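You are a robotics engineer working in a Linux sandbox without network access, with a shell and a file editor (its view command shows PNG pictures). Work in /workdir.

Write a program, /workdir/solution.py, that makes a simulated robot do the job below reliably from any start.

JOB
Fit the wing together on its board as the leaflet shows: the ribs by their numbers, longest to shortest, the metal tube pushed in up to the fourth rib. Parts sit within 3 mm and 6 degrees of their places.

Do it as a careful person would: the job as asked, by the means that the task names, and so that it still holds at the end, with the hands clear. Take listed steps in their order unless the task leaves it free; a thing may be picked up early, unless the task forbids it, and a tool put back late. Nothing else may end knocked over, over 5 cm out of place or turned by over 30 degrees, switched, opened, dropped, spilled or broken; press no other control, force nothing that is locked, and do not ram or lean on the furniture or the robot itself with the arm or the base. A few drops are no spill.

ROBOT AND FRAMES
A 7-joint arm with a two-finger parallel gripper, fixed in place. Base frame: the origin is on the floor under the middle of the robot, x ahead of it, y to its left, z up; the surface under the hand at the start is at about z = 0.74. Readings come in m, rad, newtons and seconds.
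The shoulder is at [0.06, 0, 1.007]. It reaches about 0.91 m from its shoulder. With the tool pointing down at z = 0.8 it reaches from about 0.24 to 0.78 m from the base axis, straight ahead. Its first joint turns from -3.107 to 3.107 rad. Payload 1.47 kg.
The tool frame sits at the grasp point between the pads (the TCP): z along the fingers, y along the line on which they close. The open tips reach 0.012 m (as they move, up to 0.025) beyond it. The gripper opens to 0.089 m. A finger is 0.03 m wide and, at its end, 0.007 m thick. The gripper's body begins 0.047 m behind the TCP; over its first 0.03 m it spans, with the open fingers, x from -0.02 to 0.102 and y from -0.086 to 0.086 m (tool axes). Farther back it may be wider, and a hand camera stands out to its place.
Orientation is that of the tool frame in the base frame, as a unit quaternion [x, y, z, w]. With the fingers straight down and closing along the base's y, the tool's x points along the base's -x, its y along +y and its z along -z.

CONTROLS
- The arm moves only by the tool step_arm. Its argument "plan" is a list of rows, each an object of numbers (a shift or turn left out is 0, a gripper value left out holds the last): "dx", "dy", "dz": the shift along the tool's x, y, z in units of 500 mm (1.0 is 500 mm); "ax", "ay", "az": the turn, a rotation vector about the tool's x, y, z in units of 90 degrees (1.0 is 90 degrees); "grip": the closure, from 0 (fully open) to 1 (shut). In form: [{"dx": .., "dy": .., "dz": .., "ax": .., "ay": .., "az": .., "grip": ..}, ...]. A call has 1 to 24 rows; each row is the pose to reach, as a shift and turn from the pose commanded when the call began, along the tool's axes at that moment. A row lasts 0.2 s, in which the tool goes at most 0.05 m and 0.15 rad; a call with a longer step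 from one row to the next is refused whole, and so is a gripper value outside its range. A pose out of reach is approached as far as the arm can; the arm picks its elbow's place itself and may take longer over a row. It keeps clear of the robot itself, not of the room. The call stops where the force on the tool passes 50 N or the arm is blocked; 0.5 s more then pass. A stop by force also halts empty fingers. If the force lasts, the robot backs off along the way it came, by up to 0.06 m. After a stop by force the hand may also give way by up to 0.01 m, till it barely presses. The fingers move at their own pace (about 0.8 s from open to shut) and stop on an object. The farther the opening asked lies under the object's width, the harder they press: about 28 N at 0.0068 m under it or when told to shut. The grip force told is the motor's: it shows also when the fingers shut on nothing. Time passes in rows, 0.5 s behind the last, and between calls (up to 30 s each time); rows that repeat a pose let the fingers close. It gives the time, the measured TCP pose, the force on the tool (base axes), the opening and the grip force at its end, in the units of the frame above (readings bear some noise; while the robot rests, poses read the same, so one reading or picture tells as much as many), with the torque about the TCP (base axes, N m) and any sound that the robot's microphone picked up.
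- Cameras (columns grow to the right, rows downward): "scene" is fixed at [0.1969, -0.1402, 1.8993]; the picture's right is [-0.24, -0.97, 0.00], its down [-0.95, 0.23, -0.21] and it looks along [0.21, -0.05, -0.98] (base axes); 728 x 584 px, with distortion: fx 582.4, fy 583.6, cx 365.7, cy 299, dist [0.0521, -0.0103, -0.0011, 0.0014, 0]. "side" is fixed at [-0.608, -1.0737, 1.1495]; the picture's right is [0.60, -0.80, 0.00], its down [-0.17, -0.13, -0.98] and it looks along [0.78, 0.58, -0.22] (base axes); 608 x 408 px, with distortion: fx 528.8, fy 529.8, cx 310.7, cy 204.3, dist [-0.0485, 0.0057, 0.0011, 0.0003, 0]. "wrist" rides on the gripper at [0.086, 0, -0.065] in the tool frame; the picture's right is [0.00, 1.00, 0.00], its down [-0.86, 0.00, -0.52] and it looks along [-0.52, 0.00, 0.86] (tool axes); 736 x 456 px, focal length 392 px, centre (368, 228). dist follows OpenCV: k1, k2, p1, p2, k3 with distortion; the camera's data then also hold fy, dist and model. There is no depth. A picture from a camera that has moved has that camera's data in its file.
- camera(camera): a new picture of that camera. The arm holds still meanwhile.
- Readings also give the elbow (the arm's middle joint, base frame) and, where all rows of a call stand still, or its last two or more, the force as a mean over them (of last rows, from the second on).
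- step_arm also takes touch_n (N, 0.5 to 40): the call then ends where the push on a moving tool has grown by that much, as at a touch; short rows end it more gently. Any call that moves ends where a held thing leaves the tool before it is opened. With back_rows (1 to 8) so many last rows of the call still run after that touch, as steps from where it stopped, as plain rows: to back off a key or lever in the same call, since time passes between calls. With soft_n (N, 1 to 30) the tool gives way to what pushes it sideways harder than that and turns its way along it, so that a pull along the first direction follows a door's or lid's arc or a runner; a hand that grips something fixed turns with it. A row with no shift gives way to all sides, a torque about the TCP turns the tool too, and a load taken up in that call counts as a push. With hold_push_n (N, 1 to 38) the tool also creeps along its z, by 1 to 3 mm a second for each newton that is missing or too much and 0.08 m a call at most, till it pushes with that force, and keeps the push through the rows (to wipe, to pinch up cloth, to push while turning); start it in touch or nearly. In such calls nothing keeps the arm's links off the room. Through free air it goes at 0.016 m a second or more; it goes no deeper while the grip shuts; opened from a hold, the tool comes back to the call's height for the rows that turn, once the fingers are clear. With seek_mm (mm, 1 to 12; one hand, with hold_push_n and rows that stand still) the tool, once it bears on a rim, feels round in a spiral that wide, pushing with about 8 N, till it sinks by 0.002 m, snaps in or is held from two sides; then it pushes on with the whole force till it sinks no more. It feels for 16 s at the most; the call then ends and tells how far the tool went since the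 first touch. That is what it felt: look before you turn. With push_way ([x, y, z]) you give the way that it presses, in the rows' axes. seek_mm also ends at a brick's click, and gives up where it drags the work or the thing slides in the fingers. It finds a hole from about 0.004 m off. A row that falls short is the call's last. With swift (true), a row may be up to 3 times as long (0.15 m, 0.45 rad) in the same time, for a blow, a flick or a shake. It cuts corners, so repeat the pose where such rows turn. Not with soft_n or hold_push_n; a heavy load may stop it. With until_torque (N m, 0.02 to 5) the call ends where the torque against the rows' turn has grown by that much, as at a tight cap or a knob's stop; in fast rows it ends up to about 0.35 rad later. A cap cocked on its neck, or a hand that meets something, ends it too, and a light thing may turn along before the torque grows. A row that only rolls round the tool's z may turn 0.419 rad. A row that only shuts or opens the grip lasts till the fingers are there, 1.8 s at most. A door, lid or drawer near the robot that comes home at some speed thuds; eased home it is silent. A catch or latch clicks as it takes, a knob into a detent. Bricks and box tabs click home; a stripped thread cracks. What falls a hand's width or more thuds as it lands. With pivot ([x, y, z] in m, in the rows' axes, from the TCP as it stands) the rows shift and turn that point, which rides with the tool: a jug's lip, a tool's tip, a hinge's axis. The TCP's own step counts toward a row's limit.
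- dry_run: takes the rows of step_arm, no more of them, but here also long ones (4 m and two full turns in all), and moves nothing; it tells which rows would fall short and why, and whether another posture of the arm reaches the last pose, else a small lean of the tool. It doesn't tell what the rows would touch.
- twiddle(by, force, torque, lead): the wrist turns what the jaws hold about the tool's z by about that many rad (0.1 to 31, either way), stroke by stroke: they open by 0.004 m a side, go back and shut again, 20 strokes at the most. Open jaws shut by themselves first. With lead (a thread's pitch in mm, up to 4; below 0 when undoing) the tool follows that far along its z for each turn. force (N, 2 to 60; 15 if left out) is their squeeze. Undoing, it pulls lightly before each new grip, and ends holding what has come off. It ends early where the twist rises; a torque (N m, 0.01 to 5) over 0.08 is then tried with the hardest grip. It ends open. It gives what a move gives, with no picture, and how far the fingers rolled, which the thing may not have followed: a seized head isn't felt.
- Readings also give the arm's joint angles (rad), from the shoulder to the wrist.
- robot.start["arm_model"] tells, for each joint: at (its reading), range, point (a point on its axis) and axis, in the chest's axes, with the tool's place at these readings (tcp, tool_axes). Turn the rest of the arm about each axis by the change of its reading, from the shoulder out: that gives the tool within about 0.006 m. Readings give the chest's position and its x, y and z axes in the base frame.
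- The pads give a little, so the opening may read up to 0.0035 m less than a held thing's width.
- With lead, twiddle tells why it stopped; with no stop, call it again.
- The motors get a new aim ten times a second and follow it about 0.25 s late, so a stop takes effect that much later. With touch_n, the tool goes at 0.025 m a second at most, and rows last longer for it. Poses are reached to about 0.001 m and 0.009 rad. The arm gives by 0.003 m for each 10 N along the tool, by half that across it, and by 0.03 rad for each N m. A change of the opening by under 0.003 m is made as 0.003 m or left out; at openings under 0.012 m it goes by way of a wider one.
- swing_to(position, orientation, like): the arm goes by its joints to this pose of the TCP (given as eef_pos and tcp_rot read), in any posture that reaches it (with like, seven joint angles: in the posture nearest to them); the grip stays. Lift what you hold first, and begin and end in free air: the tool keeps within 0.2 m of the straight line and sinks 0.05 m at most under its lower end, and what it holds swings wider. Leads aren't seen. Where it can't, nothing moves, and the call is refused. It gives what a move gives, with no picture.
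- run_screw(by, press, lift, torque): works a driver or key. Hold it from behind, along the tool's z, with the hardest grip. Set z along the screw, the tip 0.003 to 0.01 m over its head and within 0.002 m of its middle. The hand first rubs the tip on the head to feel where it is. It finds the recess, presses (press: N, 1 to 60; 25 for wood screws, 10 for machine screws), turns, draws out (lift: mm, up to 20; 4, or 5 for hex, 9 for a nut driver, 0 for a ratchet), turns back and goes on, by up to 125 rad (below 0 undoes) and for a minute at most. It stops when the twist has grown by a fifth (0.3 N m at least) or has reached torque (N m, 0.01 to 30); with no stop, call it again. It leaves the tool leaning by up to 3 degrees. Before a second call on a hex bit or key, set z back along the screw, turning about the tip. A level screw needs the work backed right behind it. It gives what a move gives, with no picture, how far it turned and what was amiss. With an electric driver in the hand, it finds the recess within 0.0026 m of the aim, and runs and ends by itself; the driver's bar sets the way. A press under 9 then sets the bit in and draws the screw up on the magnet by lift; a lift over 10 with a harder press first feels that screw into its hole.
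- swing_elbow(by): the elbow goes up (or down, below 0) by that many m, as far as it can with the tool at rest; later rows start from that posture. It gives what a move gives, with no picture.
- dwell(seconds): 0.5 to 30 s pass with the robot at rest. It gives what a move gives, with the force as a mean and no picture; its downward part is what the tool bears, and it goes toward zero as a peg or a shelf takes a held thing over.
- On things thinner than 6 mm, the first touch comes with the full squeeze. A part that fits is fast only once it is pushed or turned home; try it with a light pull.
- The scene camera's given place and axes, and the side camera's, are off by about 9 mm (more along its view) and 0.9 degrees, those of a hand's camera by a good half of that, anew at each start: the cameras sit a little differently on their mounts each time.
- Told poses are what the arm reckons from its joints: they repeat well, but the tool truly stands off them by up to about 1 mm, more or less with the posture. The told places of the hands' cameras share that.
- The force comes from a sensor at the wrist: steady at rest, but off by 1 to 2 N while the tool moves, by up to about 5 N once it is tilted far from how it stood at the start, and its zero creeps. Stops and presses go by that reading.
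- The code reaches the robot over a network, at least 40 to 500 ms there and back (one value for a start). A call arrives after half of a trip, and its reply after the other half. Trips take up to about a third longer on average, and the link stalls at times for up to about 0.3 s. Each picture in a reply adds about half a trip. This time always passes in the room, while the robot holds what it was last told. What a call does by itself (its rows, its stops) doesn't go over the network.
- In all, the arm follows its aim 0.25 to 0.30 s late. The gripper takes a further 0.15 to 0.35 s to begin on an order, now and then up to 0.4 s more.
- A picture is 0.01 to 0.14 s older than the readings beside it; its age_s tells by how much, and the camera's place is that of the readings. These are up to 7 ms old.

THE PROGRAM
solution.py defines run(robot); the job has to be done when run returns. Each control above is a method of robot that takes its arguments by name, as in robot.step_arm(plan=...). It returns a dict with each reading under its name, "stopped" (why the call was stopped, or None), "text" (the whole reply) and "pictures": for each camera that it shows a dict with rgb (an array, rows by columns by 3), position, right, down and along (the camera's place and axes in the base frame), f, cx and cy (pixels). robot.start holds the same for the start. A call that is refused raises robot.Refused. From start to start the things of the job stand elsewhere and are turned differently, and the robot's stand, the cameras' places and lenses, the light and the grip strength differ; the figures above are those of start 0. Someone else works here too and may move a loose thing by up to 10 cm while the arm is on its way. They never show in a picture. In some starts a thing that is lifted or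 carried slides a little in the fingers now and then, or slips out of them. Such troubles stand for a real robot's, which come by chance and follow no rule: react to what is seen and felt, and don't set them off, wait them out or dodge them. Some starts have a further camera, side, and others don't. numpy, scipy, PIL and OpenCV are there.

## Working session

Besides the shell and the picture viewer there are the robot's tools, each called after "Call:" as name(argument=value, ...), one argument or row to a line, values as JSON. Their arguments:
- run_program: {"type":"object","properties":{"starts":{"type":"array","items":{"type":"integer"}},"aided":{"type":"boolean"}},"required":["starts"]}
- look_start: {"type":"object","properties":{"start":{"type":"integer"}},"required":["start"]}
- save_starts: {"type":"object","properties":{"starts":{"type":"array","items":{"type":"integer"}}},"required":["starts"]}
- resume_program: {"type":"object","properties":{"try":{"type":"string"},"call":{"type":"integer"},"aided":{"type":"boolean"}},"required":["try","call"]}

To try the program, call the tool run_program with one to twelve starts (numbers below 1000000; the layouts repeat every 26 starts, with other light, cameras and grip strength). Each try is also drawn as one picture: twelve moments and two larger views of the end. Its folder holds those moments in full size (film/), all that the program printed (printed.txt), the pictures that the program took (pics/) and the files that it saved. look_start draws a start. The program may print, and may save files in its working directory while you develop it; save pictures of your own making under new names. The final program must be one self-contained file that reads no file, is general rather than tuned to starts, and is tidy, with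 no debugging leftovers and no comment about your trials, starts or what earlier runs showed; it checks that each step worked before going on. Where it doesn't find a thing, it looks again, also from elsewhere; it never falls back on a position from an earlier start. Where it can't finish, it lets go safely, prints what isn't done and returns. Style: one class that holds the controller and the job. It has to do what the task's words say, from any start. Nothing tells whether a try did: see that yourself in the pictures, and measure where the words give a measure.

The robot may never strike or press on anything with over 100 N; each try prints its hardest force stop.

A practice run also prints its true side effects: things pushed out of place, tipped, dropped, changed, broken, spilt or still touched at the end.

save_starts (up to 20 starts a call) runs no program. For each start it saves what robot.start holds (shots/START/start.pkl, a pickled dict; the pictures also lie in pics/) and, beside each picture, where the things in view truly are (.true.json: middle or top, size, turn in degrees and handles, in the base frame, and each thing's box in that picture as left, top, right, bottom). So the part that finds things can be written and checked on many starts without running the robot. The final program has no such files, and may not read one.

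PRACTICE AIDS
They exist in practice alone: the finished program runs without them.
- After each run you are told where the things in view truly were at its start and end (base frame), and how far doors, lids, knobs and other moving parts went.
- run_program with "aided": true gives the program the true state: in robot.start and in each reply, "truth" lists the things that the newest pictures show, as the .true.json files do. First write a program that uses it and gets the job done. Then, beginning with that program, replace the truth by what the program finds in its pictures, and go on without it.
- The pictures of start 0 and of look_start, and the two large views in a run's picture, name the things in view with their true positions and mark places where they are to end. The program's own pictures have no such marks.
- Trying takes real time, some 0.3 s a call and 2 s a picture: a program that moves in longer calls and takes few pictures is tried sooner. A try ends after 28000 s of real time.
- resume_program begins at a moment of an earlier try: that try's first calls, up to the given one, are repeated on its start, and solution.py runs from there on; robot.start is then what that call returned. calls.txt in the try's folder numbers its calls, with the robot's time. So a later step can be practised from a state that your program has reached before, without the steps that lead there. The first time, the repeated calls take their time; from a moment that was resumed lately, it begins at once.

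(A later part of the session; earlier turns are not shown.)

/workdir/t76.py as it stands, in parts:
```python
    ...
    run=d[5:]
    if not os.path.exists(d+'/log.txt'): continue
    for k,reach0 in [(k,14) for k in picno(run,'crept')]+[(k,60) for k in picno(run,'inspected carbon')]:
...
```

```bash
cd /workdir; cat src/d_robot.py
```

```text
# ---------------------------------------------------------------- the job

def require(condition, trouble):
    if not condition:
        raise RuntimeError(trouble)


class WingBuilder:
    """Moves the arm, looks through the hand's camera and fits the parts."""

    def __init__(self, robot):
        self.robot = robot
        self.reply = robot.start
        self.aim = self.measured()
        self.parts = make_parts()
        self.blocks = jig_blocks(self.parts)
        self.jig = joined(self.blocks)
        self.lines = plan_lines()
        self.sheet = prism([(-210, -117.5), (210, -117.5), (210, 117.5), (-210, 117.5)], 2, -0.01, 0, 5)
        self.slab = moved(prism(box_outline(235, 20), 0, -210, 210, 50), pose(z=-20))
        self.gains = None           # white balance
        self.mount = np.eye(4)      # the camera's true pose, seen from its told pose
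        self.board = None           # the board's latest pose
        self.bench = None           # the board's first pose, round which things are laid out
        self.leaflet = None         # the pose of the leaflet's lower edge
        self.rack = None            # the pose of the ribs' rack
        self.rest_z = REST_Z        # height of the strips' rest, as the arm reckons it
        self.held = None            # pose of the part in the fingers, in the tool's frame
        self.troubled = False       # whether something has gone amiss since the last review

    # ------------------------------------------------------------ the arm

    def measured(self):
        matrix = np.eye(4)
        matrix[:3, :3] = Rotation.from_quat(self.reply['tcp_rot']).as_matrix()
        matrix[:3, 3] = np.array(self.reply['eef_pos']) * 1000
        return matrix

    def opening(self):
        return self.reply['opening'] * 1000

    def follow(self, poses, opening=None, **options):
        """Runs through the poses, one a row; returns whether the last was reached."""
        for first in range(0, len(poses), 24):
            batch = poses[first:first + 24]
            rows = []
            for target in batch:
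                step = untwist(inverse(self.aim) @ target) / ([500] * 3 + [500 * np.pi] * 3)
                rows.append(dict(zip(('dx', 'dy', 'dz', 'ax', 'ay', 'az'), map(float, step))))
                if opening is not None:
                    rows[-1]['grip'] = float(np.clip(1 - opening / FULL_OPENING, 0, 1))
            self.reply = self.robot.step_arm(plan=rows, **options)
            self.trace(batch[-1], options)  #DEV
            here = self.measured()
            if 'lies on the row' in self.reply['text']:
                self.aim = nearest_on_path([self.aim] + batch, here[:3, 3])
                return False
            if self.reply['stopped'] or 'out of reach' in self.reply['text']:
                self.aim = here
                return False
            self.aim = batch[-1]
        return True

    def move(self, *targets, opening=None, stride=45.0, **options):
        return self.follow(trail(self.aim, targets, stride), opening, **options)

    def set_opening(self, opening):
        self.follow([self.aim], opening)

    def swing(self, target):
        """Goes by the joints into the elbow-up posture, which also makes the commanded pose known exactly."""
        bearing = bearing_of(target[:3, 3])
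        like = [bearing, -0.2, 0, 2.0, 0, 1.3, wrap(bearing - heading_of(target))]
        try:
            self.reply = self.robot.swing_to(position=list(target[:3, 3] / 1000), like=list(map(float, like)),
                                             orientation=list(Rotation.from_matrix(target[:3, :3]).as_quat()))
        except self.robot.Refused as error:
            self.note('swing refused', error)  #DEV
            return False
        self.trace(target, 'swing')  #DEV
        self.aim = self.measured() if self.reply['stopped'] else target
        return not self.reply['stopped']

    def unwind(self):
        """Takes up the elbow-up posture in the free air before the shoulder."""
        self.swing(pose(*SHOULDER[:2], 1030, bearing_of(self.aim[:3, 3])) @ hand((340, 0, 0), 0))

    def hazard(self, tool, load=()):
        """A cost for a pose that strains the arm or brings hand or load near the leaflet or the arm's foot."""
        points = apply(tool, np.vstack([HAND, *load]))
        depth = 130 - np.linalg.norm(points[:, :2] - SHOULDER[:2], axis=1).min()
        if self.leaflet is not None:
            x, y, z = apply(inverse(self.leaflet), points).T
            depth = max(depth, np.min([245 - abs(x), y + 35 - 0.48 * z, 290 - z], 0).max())
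        return 3 * strain(tool) + max(0.0, depth) / 3

    def easiest(self, options):
        """Of pairs of a cost and a pose, the pose for which cost and hazard are least."""
        return min(options, key=lambda option: option[0] + self.hazard(option[1]))[1]

    def upright_hand(self, place, height):
        """The tool at a height over a pose, closing across it, whichever way round is easier."""
        return self.easiest([(0.1 * abs(wrap(heading_of(place) + turn - heading_of(self.aim))),
                              place @ hand((0, 0, height), turn)) for turn in (0, np.pi)])

    def route(self, target, height, load=(), stride=45):
        """Poses up to a height and across to above the target, drawn back from the leaflet where need be."""
        start, end = (raised(tool, max(0.0, height - tool[2, 3])) for tool in (self.aim, target))
        back = np.zeros(3) if self.bench is None else -self.bench[:3, 1]
        options = []
        for first, second in product((0, 70, 140), repeat=2):
            poses = trail(self.aim, [start, shifted(start, first * back), shifted(end, second * back), end], stride)
            options.append(((first + second) / 70 + stride / 45 * sum(self.hazard(tool, load) for tool in poses), poses))
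        return min(options, key=lambda option: option[0])[1]

    def travel(self, target, opening=None):
        """Brings the empty hand to a pose; returns whether it got there."""
        if self.aim[2, 3] < 830:
            self.move(raised(self.aim, 835 - self.aim[2, 3]))
        for _ in range(2):
            poses = self.route(target, CRUISE_Z)
            if not self.follow(poses, opening):
                self.move(raised(self.aim, 40))
            if np.linalg.norm(self.aim[:3, 3] - poses[-1][:3, 3]) < 150:
                self.swing(poses[-1])
                return self.aim is target or self.move(target)
            self.unwind()
        return False

    # ------------------------------------------------------------ the camera

    def view_of(self, picture):
        if self.gains is None:
            self.gains = white_balance(picture['rgb'])
        gains = np.ones(3, np.float32) if self.gains is None else self.gains
        view = make_view(picture, self.measured()[:3, 3], self.opening(), gains)
        view.camera = view.camera @ self.mount
        view.seen = inverse(view.camera)
        view.free = view.board = view.clear = unhidden(view, self.mount)
        view.wing = view.wood = np.zeros_like(view.free)
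        if self.board is not None:
            view.board = paint(view, self.sheet, view.seen @ self.board)
            slab, margin = paint(view, self.slab, view.seen @ self.board), np.ones((5, 5), np.uint8)
            view.clear = view.free & (cv2.dilate(slab, margin) <= cv2.erode(view.board, margin))
            view.wing, view.wood = wing_masks(view, self.parts, self.board)
        return view

    def photo(self):
        self.reply = self.robot.dwell(seconds=0.5)
        picture = self.robot.camera(camera='wrist')['pictures']['wrist']
        self.keep(picture)  #DEV
        return self.view_of(picture)

    def look(self, tool, opening=FULL_OPENING):
        self.travel(tool, opening)
        return self.photo()

    def look_down(self, point, distance):
        """A view of a point from above."""
        return self.look(self.easiest([
            (2 * abs(lean - CAMERA_TILT) + abs(turn), viewpoint(point, distance, bearing_of(point) + turn, lean))
            for lean in (0.2, 0.35, CAMERA_TILT, 0.7, 0.9) for turn in (0, 0.4, -0.4)]))

    def look_across(self, part, place, farther=0):
        """A view of a part's whole length, from the side."""
        middle, distance = apply(place, (0, 0, part.height / 2)), 150 + part.length / 4 + farther
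        return self.look(self.easiest([
            (cost + 0.2 * abs(wrap(heading - heading_of(self.aim))), viewpoint(middle, distance, heading, lean))
            for heading in heading_of(place) + np.array([0.5, -0.5]) * np.pi
            for cost, lean in ((0, -0.1), (0.3, 0.05), (0.8, 0.2), (1.5, 1.05))]))

    # ------------------------------------------------------------ the board

    def board_marks(self, view, relation, reach):
        marks = line_marks(view, self.lines, relation, reach), outline_marks(view, self.jig, 'block', relation, reach)
        return [np.vstack(pair) for pair in zip(*marks)]

    def spot_board(self):
        """The board's rough pose and a view of it; looks round the table if it is not in sight."""
        if self.bench is None:
            view = self.photo()
            self.unwind()
        else:
            view = self.look_down(self.bench[:3, 3], 400)
        for bearing in (None, 0.35, -0.3, 0.9, -0.9, 0.0, 1.5, -1.5):
            if bearing is not None:
                point = apply(pose(*SHOULDER[:2], BOARD_Z, bearing), (400, 0, 0))
                view = self.look(viewpoint(point, 420, bearing, 0.3))
            rough = match_blocks(view, self.blocks)
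            if rough is not None:
                view = self.look(viewpoint(rough[:3, 3], 330, heading_of(rough) + np.pi / 2, 0.3))
                rough = match_blocks(view, self.blocks)
            if rough is not None:
                return rough, view
        raise RuntimeError('the board is nowhere to be seen')

    def find_board(self):
        """Finds the board; the first time also the leaflet, and from more views how the camera sits on the hand."""
        first = self.bench is None
        rough, view = self.spot_board()
        views = [view]
        stations = ((-90, 190, 1, 0), (90, 170, 1, 0.1), (-110, 170, 0, 0), (110, 170, 0, 0), (120, 190, 2, 0),
                    (-100, 170, 2, 0))
        for u, distance, turn, lean in stations if first else stations[:2]:
            tool = viewpoint(apply(rough, (u, 0, 0)), distance, heading_of(rough) + turn * np.pi / 2, lean)
            require(self.travel(tool, FULL_OPENING), 'the hand does not get round the board')
            views.append(self.photo())

        def board_at(values):
            return rough @ twist([*values[6:9], 0, 0, values[9]])

        spreads = [10, 10, 10, 15, 15, 15] if first else [0.01] * 6
        values, count = adjust(views, lambda x: [inverse(view.camera @ twist(x[:6])) @ board_at(x) for view in views],
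                               self.board_marks, spreads + [10, 10, 0.3, 20], (30, 20, 12, 6, 3, 2))
        self.note('calibrated', values.round(2), count)  #DEV
        require(count > (2500 if first else 300), 'the views of the board do not agree')
        self.mount, self.board = self.mount @ twist(values[:6]), board_at(values)
        if first:
            self.bench = self.board
            self.leaflet = find_leaflet(self.look_down(apply(self.board, (0, 150, -20)), 430), self.board)
            self.note('leaflet', show(inverse(self.board) @ self.leaflet))  #DEV

    def board_in(self, view, least=25):
        """The board's pose as this view shows it, free of the arm's own errors; the board slides easily."""
        values, count = adjust([view], lambda x: [view.seen @ self.board @ twist(x)], self.board_marks,
                               [1, 1, 0.2, 0.5, 0.5, 2], (6, 3, 2))
        board = self.board @ twist(values * (count > 35))
        count += len(outline_marks(view, self.sheet, 'sheet', view.seen @ board, 2)[0])
        self.note('board', values.round(2), count)  #DEV
        if count < least:
            self.board = None
            raise RuntimeError('the board is not where it was')
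        if count > 200:
            self.board = self.board @ twist(values * [1, 1, 0, 0, 0, 1])
        return board

    # ------------------------------------------------------------ finding the parts

    def locate(self, part):
        """Looks over the table until the part is found; returns the posture in which it lies."""
        side = -1 if part.kind in ('rib', 'tip') else 1
        points = [apply(self.bench, (side * u, v, -20)) for u, v in LOOKOUTS]
        if part.last_seen is None:
            ways = [self.survey_rack, self.search] if part.kind == 'rib' else [self.survey]
        else:
            points.insert(0, np.r_[part.last_seen, TABLE_Z])
            ways = [self.search, self.survey_rack] if part.kind == 'rib' else [self.search]
        for point in points:
            wide = self.look_down(point, 430)
            for way in ways:
                found = way(part, wide)
                if found:
                    return found
        raise RuntimeError('it is nowhere to be seen')

    def surfaces(self, place):
        """The heights at which a part may lie at this place."""
        u, v, _ = apply(inverse(self.board), place[:3, 3])
        return [BOARD_Z] if abs(u) < 210 and abs(v) < 118 else [self.rest_z, self.rest_z + TABLE_Z - REST_Z]

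    def guess(self, postures, wide):
        """Rough poses of the things in a wide view that may be a part in one of these postures, the likeliest first."""
        layers, bars, guesses = materials(wide), [], []
        for material, length, width in sorted({(posture.material, *bar_size(posture)) for posture in postures}):
            taken = [(bar, length, 14) for bar in bars]
            if material == 'rib' and length < 200 and self.rack is not None:
                taken.append((self.rack, 230, 60))
            bars += [bar for bar in find_bars(wide, layers[material], length, width, 756, 0.35)[:8]
                     if not any(overlap(bar, length, *other) for other in taken)]
        for bar in bars:
            scores = []
            for posture in postures:
                place, _ = fit(posture, raised(bar, -3 - posture.height / 2), [wide], [6, 4, 3, 0.1, 15, 20])
                score = likeness(wide, layers[posture.material], posture.shape, place)
                scores.append(score + (score > 0.4 and right_wood(posture, wide, place)))
            if max(scores) > 0.4 and np.linalg.norm((bar[:3, 3] - SHOULDER)[:2]) < 880:
                guesses.append((max(scores), bar))
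        self.note('guesses', [(round(float(score), 2), bar[:2, 3].round()) for score, bar in guesses])  #DEV
        return [bar for _, bar in sorted(guesses, key=lambda guess: -guess[0])]

    def survey(self, part, wide):
        """Looks closely at each thing that may be the part, lying as it was laid out; returns it, or None."""
        for bar in self.guess([part], wide):
            if self.surfaces(bar) == [BOARD_Z] and part.kind == 'tube':
< truncated lines 287-503 >
..., 'the hand did not get to the board')

    def sight(self, part):
        """Measures the board and the held part in one picture; returns the tool's pose that fits the part."""
        view = self.photo()
        require(self.holding(), 'it slipped out of the fingers')
        board = self.board_in(view, least=0)
        ends = 2 if part.kind in ('rib', 'tip') else 0.01
        place, count = fit(part, view.tool @ self.held, [view], [ends, 0.5, 0.01, 0.01, 0.01, 3])
        self.note('in hand', untwist(inverse(view.tool @ self.held) @ place).round(2), count)  #DEV
        if count > 25:
            self.held = inverse(view.tool) @ place
        return board @ part.place @ inverse(self.held)

    def lower(self, tool, dip=0.0):
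        """Goes down from above a pose until something is touched; returns by how much the hand stays above it.

        A rib dips its nose on the way, so that the main spar centres it before its tail passes the trailing edge.
        """
        spar = self.board @ self.parts[0].place
        entry = spar @ pose(roll=-dip) @ inverse(spar) @ tool
        self.move(raised(self.aim, max(0.0, tool[2, 3] + 17 - self.aim[2, 3])), raised(entry, 17), stride=10)
        self.move(raised(entry, 5.5), raised(tool, 1.2), raised(tool, -3), stride=1.5, touch_n=5)
        self.note('lowered', untwist(inverse(tool) @ self.measured()).round(1))  #DEV
        return self.measured()[2, 3] - tool[2, 3]

    def seat(self, part, feel):
        """Sets the held part into its place; with feel, tries close by as long as it stays high."""
        self.carry(part, raised(self.board @ part.place, 24))
        allowance = {'rib': (0, 0.25, 0), 'tip': (0.4, 0, 0)}.get(part.kind, (0, 0, 0))
        tool = shifted(self.sight(part), self.board[:3, :3] @ allowance)
        enough = {'spar': 1.6, 'edge': 2.8, 'rib': 6.2, 'carbon': 6, 'tip': 12.5}[part.kind]
        dip, trials = 0.035 * (feel and part.kind == 'rib'), []
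        for shift in SHIFTS:
            trial = shifted(tool, (self.board @ part.place)[:3, :2] @ shift)
            height = self.lower(trial, dip)
            require(self.holding(), 'it slipped out of the fingers')
            if height < enough or not feel:
                break
            trials.append((height + 0.3 * np.hypot(*shift), trial))
        else:
            self.lower(min(trials, key=lambda option: option[0])[1], dip)
        self.let_go()

    def turn_over(self, fallen):
        """Lays a fallen strip across the spars, its held end rolled so far that it tips onto its underside."""
        spot = inverse(self.held)[0, 3]
        level = self.goal(fallen, spot)
        place = level @ resting(fallen.body, -TIPPING * np.sign(fallen.roll) * (abs(spot) > 100))
        self.carry(fallen, raised(level, 32))
        require(self.move(raised(place, 26) @ inverse(self.held)), 'the hand did not get to the board')
        self.photo()  #DEV
        self.move(place @ inverse(self.held), stride=2, touch_n=2)
        self.set_opening(self.opening() + 9)
        self.held = None
        self.move(self.aim @ pose(z=-25), stride=4)

    def let_go(self):
        self.set_opening(np.clip(self.opening() + 8, 12, FULL_OPENING))
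        self.held = None
        self.move(raised(self.aim, 45), stride=12)

    def press(self, part, point):
        """Pushes the part down with the shut fingers; returns by how much its top then stands too high."""
        tool = self.upright_hand(self.board @ part.place @ pose(*point), fingertip(0))
        self.follow(self.route(raised(tool, 30), tool[2, 3] + 30), 0)
        self.set_opening(0)
        self.move(raised(tool, 15))
        self.move(raised(tool, -3), stride=1.5, touch_n=8)
        height = self.measured()[2, 3] - tool[2, 3]
        self.note('pressed', round(height, 1))  #DEV
        self.move(raised(tool, 45), stride=12)
        return height

    def slide_back(self, part):
        """Slides the carbon spar to its place, as it creeps along its notches; returns whether it is there."""
        for _ in range(5):
            view = self.look_down(apply(self.board @ part.place, (-125, 0, 0)), 200)
            home = self.board_in(view) @ part.place
            shift = apply(inverse(home), between_ends(view, part, home, 130)[:3, 3])[0]
            self.note('crept', round(shift, 1))  #DEV
            if abs(shift) < 1.4:
                return True
            strokes = int(np.ceil(abs(shift) / 6))
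            step = shift / strokes
            tool = self.upright_hand(home @ pose(step / 2), fingertip(part.width) + part.tips + 1)
            require(self.travel(raised(tool, 25), part.width + 9), 'the hand did not get to it')
            for _ in range(strokes):
                self.set_opening(part.width + 9)
                if not self.move(tool, stride=4, touch_n=5):
                    break
                self.set_opening(0)
                if not self.move(shifted(tool, -step * home[:3, 0]), stride=0.7, touch_n=4):
                    break
            self.let_go()
        return abs(shift) < 2.5

    def square_up(self, part):
        """Straightens a rib between the fingers and presses it down, if need be; returns whether it is in its place."""
        for _ in range(2):
            if self.inspect(part):
                return True
            tool = self.upright_hand(self.board @ part.place @ pose(-17), fingertip(part.width) + 10)
            require(self.travel(raised(tool, 30), 24), 'the hand did not get to it')
            if self.move(tool, stride=4, touch_n=5):
                self.set_opening(0)
            self.let_go()
            self.press(part, (0, 0, rib_top(part.length + 34, 0)))
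        return self.inspect(part)

    def thread(self, part):
        """Feeds the held tube through the ribs' holes as far as the fingers can go, slowly where it meets a rib.

        Its nose is first dipped onto the board, which turns it back if it has drooped in the fingers.
        """
        def tool_at(back, side, up):
            tilted = pose(spot - back, side, 4.4, pitch=-up / (part.length / 2 - spot)) @ pose(-spot, 0, -4)
            return self.board @ part.place @ tilted @ inverse(self.held)

        tcp, spot = apply(inverse(self.held), [(0, 0, 0), (0, 0, 25)])[:, 0]
        last = 68 + max(tcp, spot)
        legs = [(face + step, stride) for face in (132, 88, 44) for step, stride in ((4, 2.5), (-5, 0.5))]
        legs = [leg for leg in legs if leg[0] > last] + [(last, 0.7)]
        self.carry(part, self.board @ part.place @ pose(-140, 0, 40))
        self.move(tool_at(140, 0, 0), stride=4)
        self.move(tool_at(140, 0, -8.4), stride=0.4)
        for poke in POKES:
            self.move(tool_at(140, *poke), stride=1)
            all(self.move(tool_at(back, *poke), stride=stride, touch_n=2) for back, stride in legs)
            self.note('poked', poke, apply(inverse(self.board @ part.place), (self.measured() @ self.held)[:3, 3]).round(1))  #DEV
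            require(self.holding(), 'it slipped out of the fingers')
            if np.linalg.norm((self.measured() - tool_at(last, *poke))[:3, 3]) < 4:
                return self.let_go()
            self.move(tool_at(140, *poke), stride=5)
        raise RuntimeError('it does not go through the holes')

    def push_home(self, part, force):
        """Pushes the tube in with the shut fingers; returns whether it comes to a stop where it should."""
        self.board_in(self.look_down((self.board @ part.place)[:3, 3], 240))
        end = self.board @ part.place @ pose(-part.length / 2 - 15, 0, -3)
        tool, along = self.upright_hand(end, fingertip(0)), end[:3, 0]
        self.travel(raised(shifted(tool, -72 * along), 30), 0)
        self.set_opening(0)
        self.move(shifted(tool, -72 * along), stride=4, touch_n=4)
        if self.move(shifted(tool, -4 * along), stride=2.5, touch_n=force):
            self.move(shifted(tool, 4 * along), stride=0.4, touch_n=force)
        short = (tool[:3, 3] - self.measured()[:3, 3]) @ along
        self.note('pushed', round(short, 1))  #DEV
        self.move(shifted(self.aim, -6 * along))
        self.move(raised(self.aim, 50), stride=12)
        return abs(short) < 2.2

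    def shows_home(self, part, farther):
        """Whether a picture shows the part in its place."""
        home = self.board @ part.place
        if part.length > 300:
            view = self.look_across(part, home, farther)
        elif part.kind == 'rib':
            point = apply(home, (0, -70 - farther, 10))
            view = self.look(self.easiest([(0.5 * turn, viewpoint(point, 170 + farther, heading_of(home) + turn, 0.1))
                                           for turn in (0, np.pi)]))
        else:
            view = self.look_down(home[:3, 3], 200 + farther)
        home = self.board_in(view) @ part.place
        guesses = [home, home @ pose(yaw=np.pi)] if part.kind == 'spar' else [home]
        spreads = [3, 3, 1, 0.01, 0.01, 20] if part.kind == 'tip' else [0.05, 0.3, 3, 0.01, 20, 3]
        place, count = max((fit(part, guess, [view], spreads) for guess in guesses), key=lambda option: option[1])
        if part.kind == 'carbon':
            place = between_ends(view, part, home, 130)
        error = np.linalg.norm(apply(place, part.body.corners) - apply(home, part.body.corners), axis=1).max()
        self.note('inspected', part.name, untwist(inverse(home) @ place).round(1), count, round(error, 1))  #DEV
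        return count > 40 and error < 2.3

    def inspect(self, part):
        """Whether the part is in its place; a picture that says no gets a second opinion."""
        return any(self.shows_home(part, farther) for farther in (0, 40))

    def expect(self, part, posture):
        """Notes where to look first for a part that is about to be let go of in this posture."""
        part.hint = self.board @ posture.place
        part.last_seen = part.hint[:2, 3]

    def insert(self, part, found):
        """Threads the held tube and pushes it home; one that lay astray is first laid flat and taken anew."""
        if found is not part:
            self.expect(part, found)
            self.carry(found, raised(part.hint, 24))
            self.lower(raised(part.hint, -3) @ inverse(self.held))
            self.let_go()
            require(self.survey(part, self.look_down(part.hint[:3, 3], 430)), 'it has rolled away')
            self.pick(part)
        self.expect(part, part)
        self.thread(part)
        require(any(self.push_home(part, force) for force in (2, 3, 5)), 'it did not go home')

    def install(self, part):
        """One attempt at a part, from finding it to checking it in its place."""
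        found = self.locate(part) if part.pose is None else part
        part.last_seen = found.pose[:2, 3]
        if part.blocked and part.open_side and found.pose[2, 3] < RACK_Z - 1:
            self.drag(found, part.open_side)
            part.pose = None
            part.blocked.clear()
            raise RuntimeError('it lay against something and is drawn away')
        self.pick(found, astray=part.hint is not None)
        part.blocked.clear()
        if part.kind == 'tube':
            return self.insert(part, found)
        if found.crosswise:
            self.expect(part, found)
            self.turn_over(found)
            raise RuntimeError('it had fallen over and is laid down again')
        held = self.stand_up(found, part) if found.roll else found
        self.expect(part, held)
        self.seat(held, feel=found is part)
        require(not held.roll and held.place is part.place, 'it had fallen over and is laid down again')
        points = {'tip': [(8, -3)], 'carbon': [(-88, 0), (88, 0)]}.get(part.kind, [])
        heights = [self.press(part, (*point, part.height)) for point in points]
        require(all(abs(height) < 2.3 for height in heights), 'it stands too high')
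        require((part.kind != 'carbon' or self.slide_back(part)) and self.inspect(part), 'it does not sit in its place')

    # ------------------------------------------------------------ the whole job

    def free_hand(self):
        """Lets go after a trouble; a part that is still held is first set down."""
        if self.held is not None and self.holding():
            self.move(raised(self.aim, TABLE_Z + 20 - self.aim[2, 3]), stride=3, touch_n=4)
        self.let_go()

    def persist(self, step, part):
        """Does a step with a part, again after each trouble; returns what the step returns."""
        for _ in range(ATTEMPTS):
            self.note('=====', part.name)  #DEV
            try:
                if self.board is None:
                    self.find_board()
                return step(part)
            except (RuntimeError, self.robot.Refused) as trouble:
                print(f'{part.name}: {trouble}')
                self.troubled = True
                self.trouble(part, trouble)  #DEV
                if self.held is not None or part.last_seen is None:
                    part.last_seen, part.hint = self.aim[:2, 3], None
                self.free_hand()
        raise RuntimeError(f'the {part.name} could not be fitted')

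    def complete(self, part):
        self.persist(self.install, part)
        part.fitted = True

    def review(self):
        """Looks again at the parts that later ones can jolt out of place, and fits those anew that have moved.

        After a trouble this takes in the spars or the ribs too, as long as nothing lies on them.  Once the tube
        is in, a rib can only be straightened.
        """
        checks = {'edge': self.inspect, 'tip': self.inspect, 'carbon': self.slide_back}
        kinds = {part.kind for part in self.parts if part.fitted}
        if 'tube' in kinds:
            checks['rib'] = self.square_up
        elif self.troubled and 'carbon' not in kinds:
            checks['rib' if 'rib' in kinds else 'spar'] = self.inspect
        self.troubled = False
        for part in self.parts:
            if part.fitted and part.kind in checks and not self.persist(checks[part.kind], part):
                print(f'{part.name}: it has left its place')
                part.fitted = False
                self.expect(part, part)
                if part.kind == 'edge':
                    part.spots = {44 * bay: abs(bay) / 4 for bay in range(-2, 3)}
                if part.kind != 'rib' or 'tube' not in kinds:
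                    self.complete(part)

    def work(self):
        try:
            for part in self.parts:
                self.complete(part)
                if self.troubled or part.name in ('rib 8', 'tube'):
                    self.review()
        except (RuntimeError, self.robot.Refused) as trouble:
            print(f'Stopped: {trouble}.')
        self.move(raised(self.aim, max(0.0, 950 - self.aim[2, 3])), opening=FULL_OPENING)
        missing = [part.name for part in self.parts if not part.fitted]
        print('Not done: ' + ', '.join(missing) if missing else 'The wing is assembled.')
```

```bash
cd /workdir; grep -H "pushed" runs/0[3-4]*/log.txt | awk '{print $1, $(NF-1), $NF}' | sed 's/runs\///; s/\/log.txt//' | awk '{printf "%s %s | ", $1, $3} END {print ""}' | cut -c1-5000; echo; cat build.sh final.sh; sed -n 283,365p src/d_robot.py
```

```text
030_start11:[969] -1.6 | 030_start43:[1171] -1.7 | 030_start45:[908] 24.7 | 030_start45:[932] 24.4 | 030_start45:[955] 18.0 | 030_start9:[954] -1.9 | 031_start50:[1125] -1.2 | 031_start61:[931] -1.1 | 032_start69:[1104] -1.4 | 032_start72:[1411] -1.6 | 032_start79:[1058] -1.4 | 032_start80:[1378] -1.7 | 032_start82:[1226] -1.0 | 033_start100:[707] -1.2 | 033_start101:[699] -1.0 | 033_start102:[807] -1.4 | 033_start103:[881] -1.8 | 033_start104:[800] -1.0 | 033_start106:[1222] 40.4 | 033_start106:[1258] -1.9 | 033_start108:[796] -1.5 | 033_start109:[747] -1.3 | 033_start111:[944] -1.2 | 036_start112:[760] -1.5 | 036_start113:[1000] -1.3 | 036_start115:[876] -1.6 | 036_start116:[1019] -1.4 | 036_start117:[730] -1.3 | 036_start118:[803] -1.6 | 036_start119:[701] -1.1 | 036_start121:[926] -0.9 | 036_start122:[743] -1.1 | 036_start123:[1153] -1.4 | 037_start114:[817] -1.1 | 037_start123:[821] -1.3 | 037_start124:[1712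] -1.3 | 037_start126:[912] -1.4 | 037_start127:[921] -2.1 | 037_start128:[853] -1.6 | 037_start129:[922] -1.4 | 037_start130:[858] -1.3 | 037_start131:[1201] -1.7 | 037_start132:[1055] -1.2 | 037_start133:[786] -1.8 | 038_start124:[1040] -1.5 | 038_start125:[841] -1.4 | 038_start134:[1018] -0.8 | 038_start135:[783] -1.7 | 038_start136:[916] -1.5 | 038_start137:[937] -1.5 | 038_start138:[711] -1.4 | 038_start139:[1351] -1.2 | 038_start140:[760] -1.4 | 038_start142:[1024] -1.5 | 038_start143:[759] -1.6 | 040_start144:[724] -1.7 | 040_start145:[899] -1.5 | 040_start146:[1011] -1.4 | 040_start147:[1127] -0.9 | 040_start148:[868] -1.5 | 040_start149:[1230] -1.5 | 040_start150:[973] -2.2 | 040_start151:[1115] -1.8 | 040_start152:[826] -1.4 | 040_start153:[903] -1.1 | 040_start154:[801] -0.4 | 040_start155:[959] -2.7 | 040_start155:[991] -0.5 | 045_start155:[1012] 25.3 | 045_start155:[1038] 20.1 | 045_start155:[1071] -4.0 | 046_start151:[1138] -1.5 | 047_start155:[936] -0.6 | 048_start151:[1095] -1.6 | 

cd /workdir && cat src/a_geometry.py src/b_vision.py src/c_find.py src/d_robot.py src/x_dev.py > solution.py && python -m pyflakes solution.py 2>/dev/null; python -c "import ast;ast.parse(open('/workdir/solution.py').read())"
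cd /workdir && cat src/a_geometry.py src/b_vision.py src/c_find.py src/d_robot.py | grep -v '#DEV$' | sed 's/except self.robot.Refused as error:/except self.robot.Refused:/' > final.py
printf '\n\ndef run(robot):\n    WingBuilder(robot).work()\n' >> final.py
python lint.py final.py
    def survey(self, part, wide):
        """Looks closely at each thing that may be the part, lying as it was laid out; returns it, or None."""
        for bar in self.guess([part], wide):
            if self.surfaces(bar) == [BOARD_Z] and part.kind == 'tube':
                continue
            if part.kind == 'tip':
                close, surfaces = self.look_down(bar[:3, 3], 220), self.surfaces(bar)[-1:]
            else:
                close, surfaces = self.look_across(part, raised(bar, -7)), self.surfaces(bar)
            place = measure(part, bar, [wide, close], surfaces)
            score = likeness(close, materials(close)['rib' if part.kind == 'edge' else part.kind], part.shape, place)
            self.note('measured', part.name, 0, show(place), round(score, 2), right_wood(part, close, place))  #DEV
            likely = score > {'edge': 0.72, 'tube': 0.42}.get(part.kind, 0.5) and right_wood(part, close, place)
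            if likely and part.kind == 'spar':
                nose = self.parts[2]    # in the shade, the leading edge looks much like a spar
                rival = support(nose, measure(nose, bar, [wide, close], surfaces), close)
                likely = abs(roll_of(place)) < 0.2 and support(part, place, close) > rival
            if likely:
                part.pose = upright(part, place)
                if part.kind == 'edge' and abs(place[2, 3] - REST_Z) < 5 and part.pose[2, 0] == 0:
                    self.rest_z = place[2, 3]
                return part
        return None

    def search(self, part, wide):
        """As survey, for a part that may lie anyhow; returns the posture in which it is found, or None."""
        alike = [other for other in self.parts if not other.fitted and other.pose is None
                 and (other.kind == part.kind or {other.kind, part.kind} == {'spar', 'edge'})]
        bars = self.guess([part, *part.fallen], wide)
        if part.hint is not None:
            bars.insert(0, raised(part.hint, part.height / 2))
            part.hint = None
        for bar in bars:
            close, surfaces = self.look_across(part, raised(bar, -7)), self.surfaces(bar)
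            above = self.look_down(bar[:3, 3], 250)
            if part.kind == 'tube':
                found = posture_of(part, 0.0)
                place = settle(part, bar, [wide, above, close], range(740, 795, 4), [2, 1, 1, 0, 15, 10])
                share = np.mean([likeness(view, materials(view)['tube'], part.shape, place) for view in (above, close)])
            else:
                found, place, share = identify(alike, wide, bar, [above, close], surfaces + [surfaces[0] + 14])
            self.note('identified', found.name, round(np.degrees(found.roll)), show(place), round(share, 2))  #DEV
            if found.name == part.name and share > (0.48 if part.kind == 'rib' else 0.4) and place[2, 3] > TABLE_Z - 5:
                found = as_gripped(part, found, between_ends(close, found, place) if part.kind == 'carbon' else place)
                if found is part and part.kind == 'edge' and surfaces == [BOARD_Z] and part.pose[2, 3] < BOARD_Z + 7:
                    part.pose[2, 3] = BOARD_Z + 1.5     # it may ride on the jig, so the fingers go down to the board
                found.crowding = crowding(above, found, found.pose)
                part.hint, part.open_side = found.pose, open_side(above, found, found.pose)
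                return found
        return None

    def survey_rack(self, part, wide):
        """Finds the rack in a wide view and reads which rib stands where; returns the posture of this one, or None."""
        ribs = [rib for rib in self.parts if rib.kind == 'rib']
        for rack in find_bars(wide, materials(wide)['rib'], 212, 100, RACK_Z, 0.6)[:1]:
            rack = aligned(rack, pose(yaw=bearing_of(rack[:3, 3]) - np.pi / 2))
            views = [self.look(self.easiest([
                (2 * abs(lean - CAMERA_TILT), viewpoint(apply(rack, (x, -40, 0)), 260, heading_of(rack) + np.pi / 2, lean))
                for lean in (0.35, CAMERA_TILT, 0.7)])) for x in (-30, 30)]
            rack, layers = fit_rack(views, rack)
            if self.rack is None:
                for rib, place in read_rack(views, layers, rack, ribs):
                    self.note('in rack', rib.name, show(place))  #DEV
                    rib.pose, self.rack = place, aligned(rack, place @ pose(yaw=-np.pi / 2))
                return part if part.pose is not None else None
            rack, others = aligned(rack, self.rack), [rib for rib in ribs if rib.pose is not None]
            for rib in others:
                rib.pose = rack @ inverse(self.rack) @ rib.pose
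            self.rack, place = rack, find_stray(views, layers, rack, part, others)
            if place is not None:
                gap = min([abs(apply(inverse(place), rib.pose[:3, 3])[1]) for rib in others] + [26])
                shift = apply(inverse(rack), place[:3, 3])[1]
                self.note('stray', show(place), round(gap, 1), round(shift, 1))  #DEV
                found = part if gap > 17 and abs(shift) < 25 and len(part.blocked) < 2 else posture_of(part, 0.0)
                found.pose = upright(found, place)
                found.crowding = {} if found is part else crowding(views[0], found, found.pose)
                return found
        return None

    # ------------------------------------------------------------ taking a part

    def goal(self, part, spot):
        """Where a part is to go; a strip that is laid crosswise gets the end with the fingers toward the robot."""
```

View /workdir/runs/049_start163/pics/539_wrist.png

```text
The path /workdir/runs/049_start163/pics/539_wrist.png does not exist. Please provide a valid path.
```

```bash
cd /workdir; sh build.sh && printf '\nLIMIT = 22\n' >> solution.py; cat src/x_dev.py | head -110
```

```text
import pickle, time, traceback, zlib, base64
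np.set_printoptions(suppress=True, linewidth=220, precision=2)


def show(m):
    return f"{m[:3, 3].round(1)} ypr{np.degrees(Rotation.from_matrix(m[:3, :3]).as_euler('ZYX')).round(1)}"


class Enough(Exception):
    pass


class Dev(WingBuilder):
    shots = 0
    troubles = 0
    log = None
    drops = {}

    def out(self, *a):
        if self.log is None:
            self.log = open('log.txt', 'w')
        print(*a, file=self.log, flush=True)

    def note(self, *a):
        self.out(f"[{self.reply['time_s']:.0f}]", *a)

    def trouble(self, part, trouble):
        self.note('TROUBLE', part.name, trouble)
        self.troubles += 1
        if self.troubles >= LIMIT:
            self.robot.camera(camera='scene')
            raise Enough('dev limit')

    def trace(self, target, options):
        r = self.reply
        e = untwist(inverse(target) @ self.measured())
        t = r['text'].split('\n')
        extra = [l for l in t if not any(l.startswith(k) for k in ('time_s', 'eef_pos', 'tcp_rot', 'ft_force', 'moment', 'opening', 'grasp_force', 'joint angles', 'elbow', 'chest', 'joints allow', 'mean force'))]
        self.out(f"   ~{r['time_s']:.1f} at {target[:3, 3].round(1)} h{np.degrees(heading_of(target)):.0f} e{e.round(1)} F{r['ft_force']} M{r['moment']} o{r['opening'] * 1000:.1f} g{r['grasp_force']} {options or ''} {' | '.join(extra)[:260]}")

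    def keep(self, picture):
        self.shots += 1
        v = make_view(picture, self.measured()[:3, 3], 0, 1)
        self.out(f"   #pic {self.shots} e{untwist(inverse(self.aim) @ v.tool).round(1)} j{self.reply['joint angles']}")
        pickle.dump(dict(picture=picture, position=self.measured()[:3, 3], aim=self.aim, opening=self.opening(), mount=self.mount, board=self.board, gains=self.gains, held=self.held,
                         parts=[(p.name, p.pose, p.fitted) for p in self.parts], time=self.reply['time_s'], rest_z=self.rest_z, rack=self.rack, leaflet=self.leaflet), open(f'p{self.shots}.pkl', 'wb'))

    def carry(self, part, place):
        if self.drops.get(part.name) and any(part is p for p in self.parts):
            share = self.drops[part.name].pop()
            tool = place @ inverse(self.held)
            poses = self.route(tool, BOARD_Z + (24 if part.kind in ('spar', 'edge') else 35) + tool[2, 3] - place[2, 3], (), 30)
            n = max(1, int(len(poses) * share) - 2)
            self.follow(poses[:n])
            self.follow(poses[n:n + 3] or [self.aim], part.width + 14)
            self.set_opening(0)
            self.note('DROPPED', part.name, share)
            raise RuntimeError('dropped on purpose')
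        super().carry(part, place)


LIMIT = 5
STATE = None
DROPS = None
EXPERIMENT = None


def run(robot):
    try:
        d = Dev(robot)
        if STATE:
            s = pickle.loads(base64.b64decode(STATE))
            d.mount, d.board, d.bench, d.gains, d.rest_z = s['mount'], s['board'], s['board'], s['gains'], s.get('rest_z', REST_Z)
            d.rack, d.leaflet = s.get('rack'), s.get('leaflet')
            todo = []
            for p, (_, at, fitted) in zip(d.parts, s['parts']):
                p.fitted = fitted
                if not fitted:
                    todo.append(p)
                    p.pose = at if len(todo) > 1 else None
            for p in todo[:1]:
                p.last_seen = d.aim[:2, 3]
            install = d.install
            done = [p.name for p in d.parts if p.fitted]
            def some(part):
                if part.name in done:
                    return done.remove(part.name)
                if part.name in [p.name for p in todo[s["count"]:]]:
                    raise Enough('enough')
                install(part)
            d.install = some
        if DROPS:
            rng = np.random.default_rng(zlib.crc32(repr(robot.start['eef_pos']).encode()))
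            d.drops = {}
            for name in DROPS(rng):
                d.drops.setdefault(str(name), []).append(round(float(rng.uniform(0.05, 0.95)), 2))
            print('drops', d.drops)
        EXPERIMENT(d) if EXPERIMENT else d.work()
    except Enough as e:
        print(e)
    except Exception:
        traceback.print_exc()
```

Call:
run_program(
  starts=[163],
)

```text
start 163: the program ran to its end; ended at 2193 s after 1496 calls; force stops 0; side effects: none; picture: runs/050_start163/film.png
truly, at the start (base frame, m): main spar middle [0.641, 0.243, 0.747], turned 43.0 degrees; rear spar middle [0.597, 0.113, 0.758], turned 47.0 degrees; leading edge middle [0.643, 0.07, 0.759], turned 47.0 degrees; trailing edge middle [0.672, 0.043, 0.756], turned 47.0 degrees; carbon spar middle [0.619, 0.092, 0.756], turned 47.0 degrees; joiner tube middle [0.702, 0.015, 0.756], turned 47.0 degrees; plywood rib middle [0.106, 0.657, 0.757], turned -39.0 degrees; plywood rib middle [0.166, 0.608, 0.757], turned -39.0 degrees; plywood rib middle [0.066, 0.69, 0.756], turned -39.0 degrees; plywood rib middle [0.207, 0.575, 0.756], turned -39.0 degrees; plywood rib middle [0.126, 0.64, 0.756], turned -39.0 degrees; plywood rib middle [0.086, 0.673, 0.755], turned -39.0 degrees; plywood rib middle [0.187, 0.591, 0.755], turned -39.0 degrees; plywood rib middle [0.146, 0.624, 0.754], turned -39.0 degrees; wing tip block middle [-0.073, 0.636, 0.748], turned 42.0 degrees; building board middle [0.336, 0.336, 0.753], turned -45.0 degrees
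truly, at the end (base frame, m): main spar middle [0.362, 0.367, 0.767], turned -45.0 degrees; rear spar middle [0.314, 0.319, 0.766], turned -42.0 degrees; leading edge middle [0.391, 0.398, 0.767], turned -47.0 degrees; trailing edge middle [0.282, 0.289, 0.764], turned -39.0 degrees; carbon spar middle [0.375, 0.382, 0.777], turned -45.0 degrees; joiner tube middle [0.265, 0.425, 0.772], turned -45.0 degrees; plywood rib middle [0.227, 0.452, 0.773], turned -45.0 degrees; plywood rib middle [0.259, 0.421, 0.773], turned -45.0 degrees; plywood rib middle [0.291, 0.391, 0.772], turned -45.0 degrees; plywood rib middle [0.324, 0.361, 0.772], turned -45.0 degrees; plywood rib middle [0.355, 0.331, 0.772], turned -45.0 degrees; plywood rib middle [0.387, 0.3, 0.771], turned -45.0 degrees; plywood rib middle [0.419, 0.27, 0.771], turned -45.0 degrees; plywood rib middle [0.451, 0.24, 0.77], turned -45.0 degrees; wing tip block middle [0.464, 0.228, 0.768], turned -45.0 degrees; rib rack middle [0.138, 0.631, 0.745], turned -40.0 degrees
tube: it did not go home
tube: it is nowhere to be seen
tube: it is nowhere to be seen
tube: it is nowhere to be seen
tube: it is nowhere to be seen
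tube: it is nowhere to be seen
tube: it is nowhere to be seen
tube: it is nowhere to be seen
tube: it is nowhere to be seen
tube: it is nowhere to be seen
tube: it is nowhere to be seen
tube: it is nowhere to be seen
tube: it is nowhere to be seen
tube: it is nowhere to be seen
Stopped: the tube could not be fitted.
Not done: tube
```

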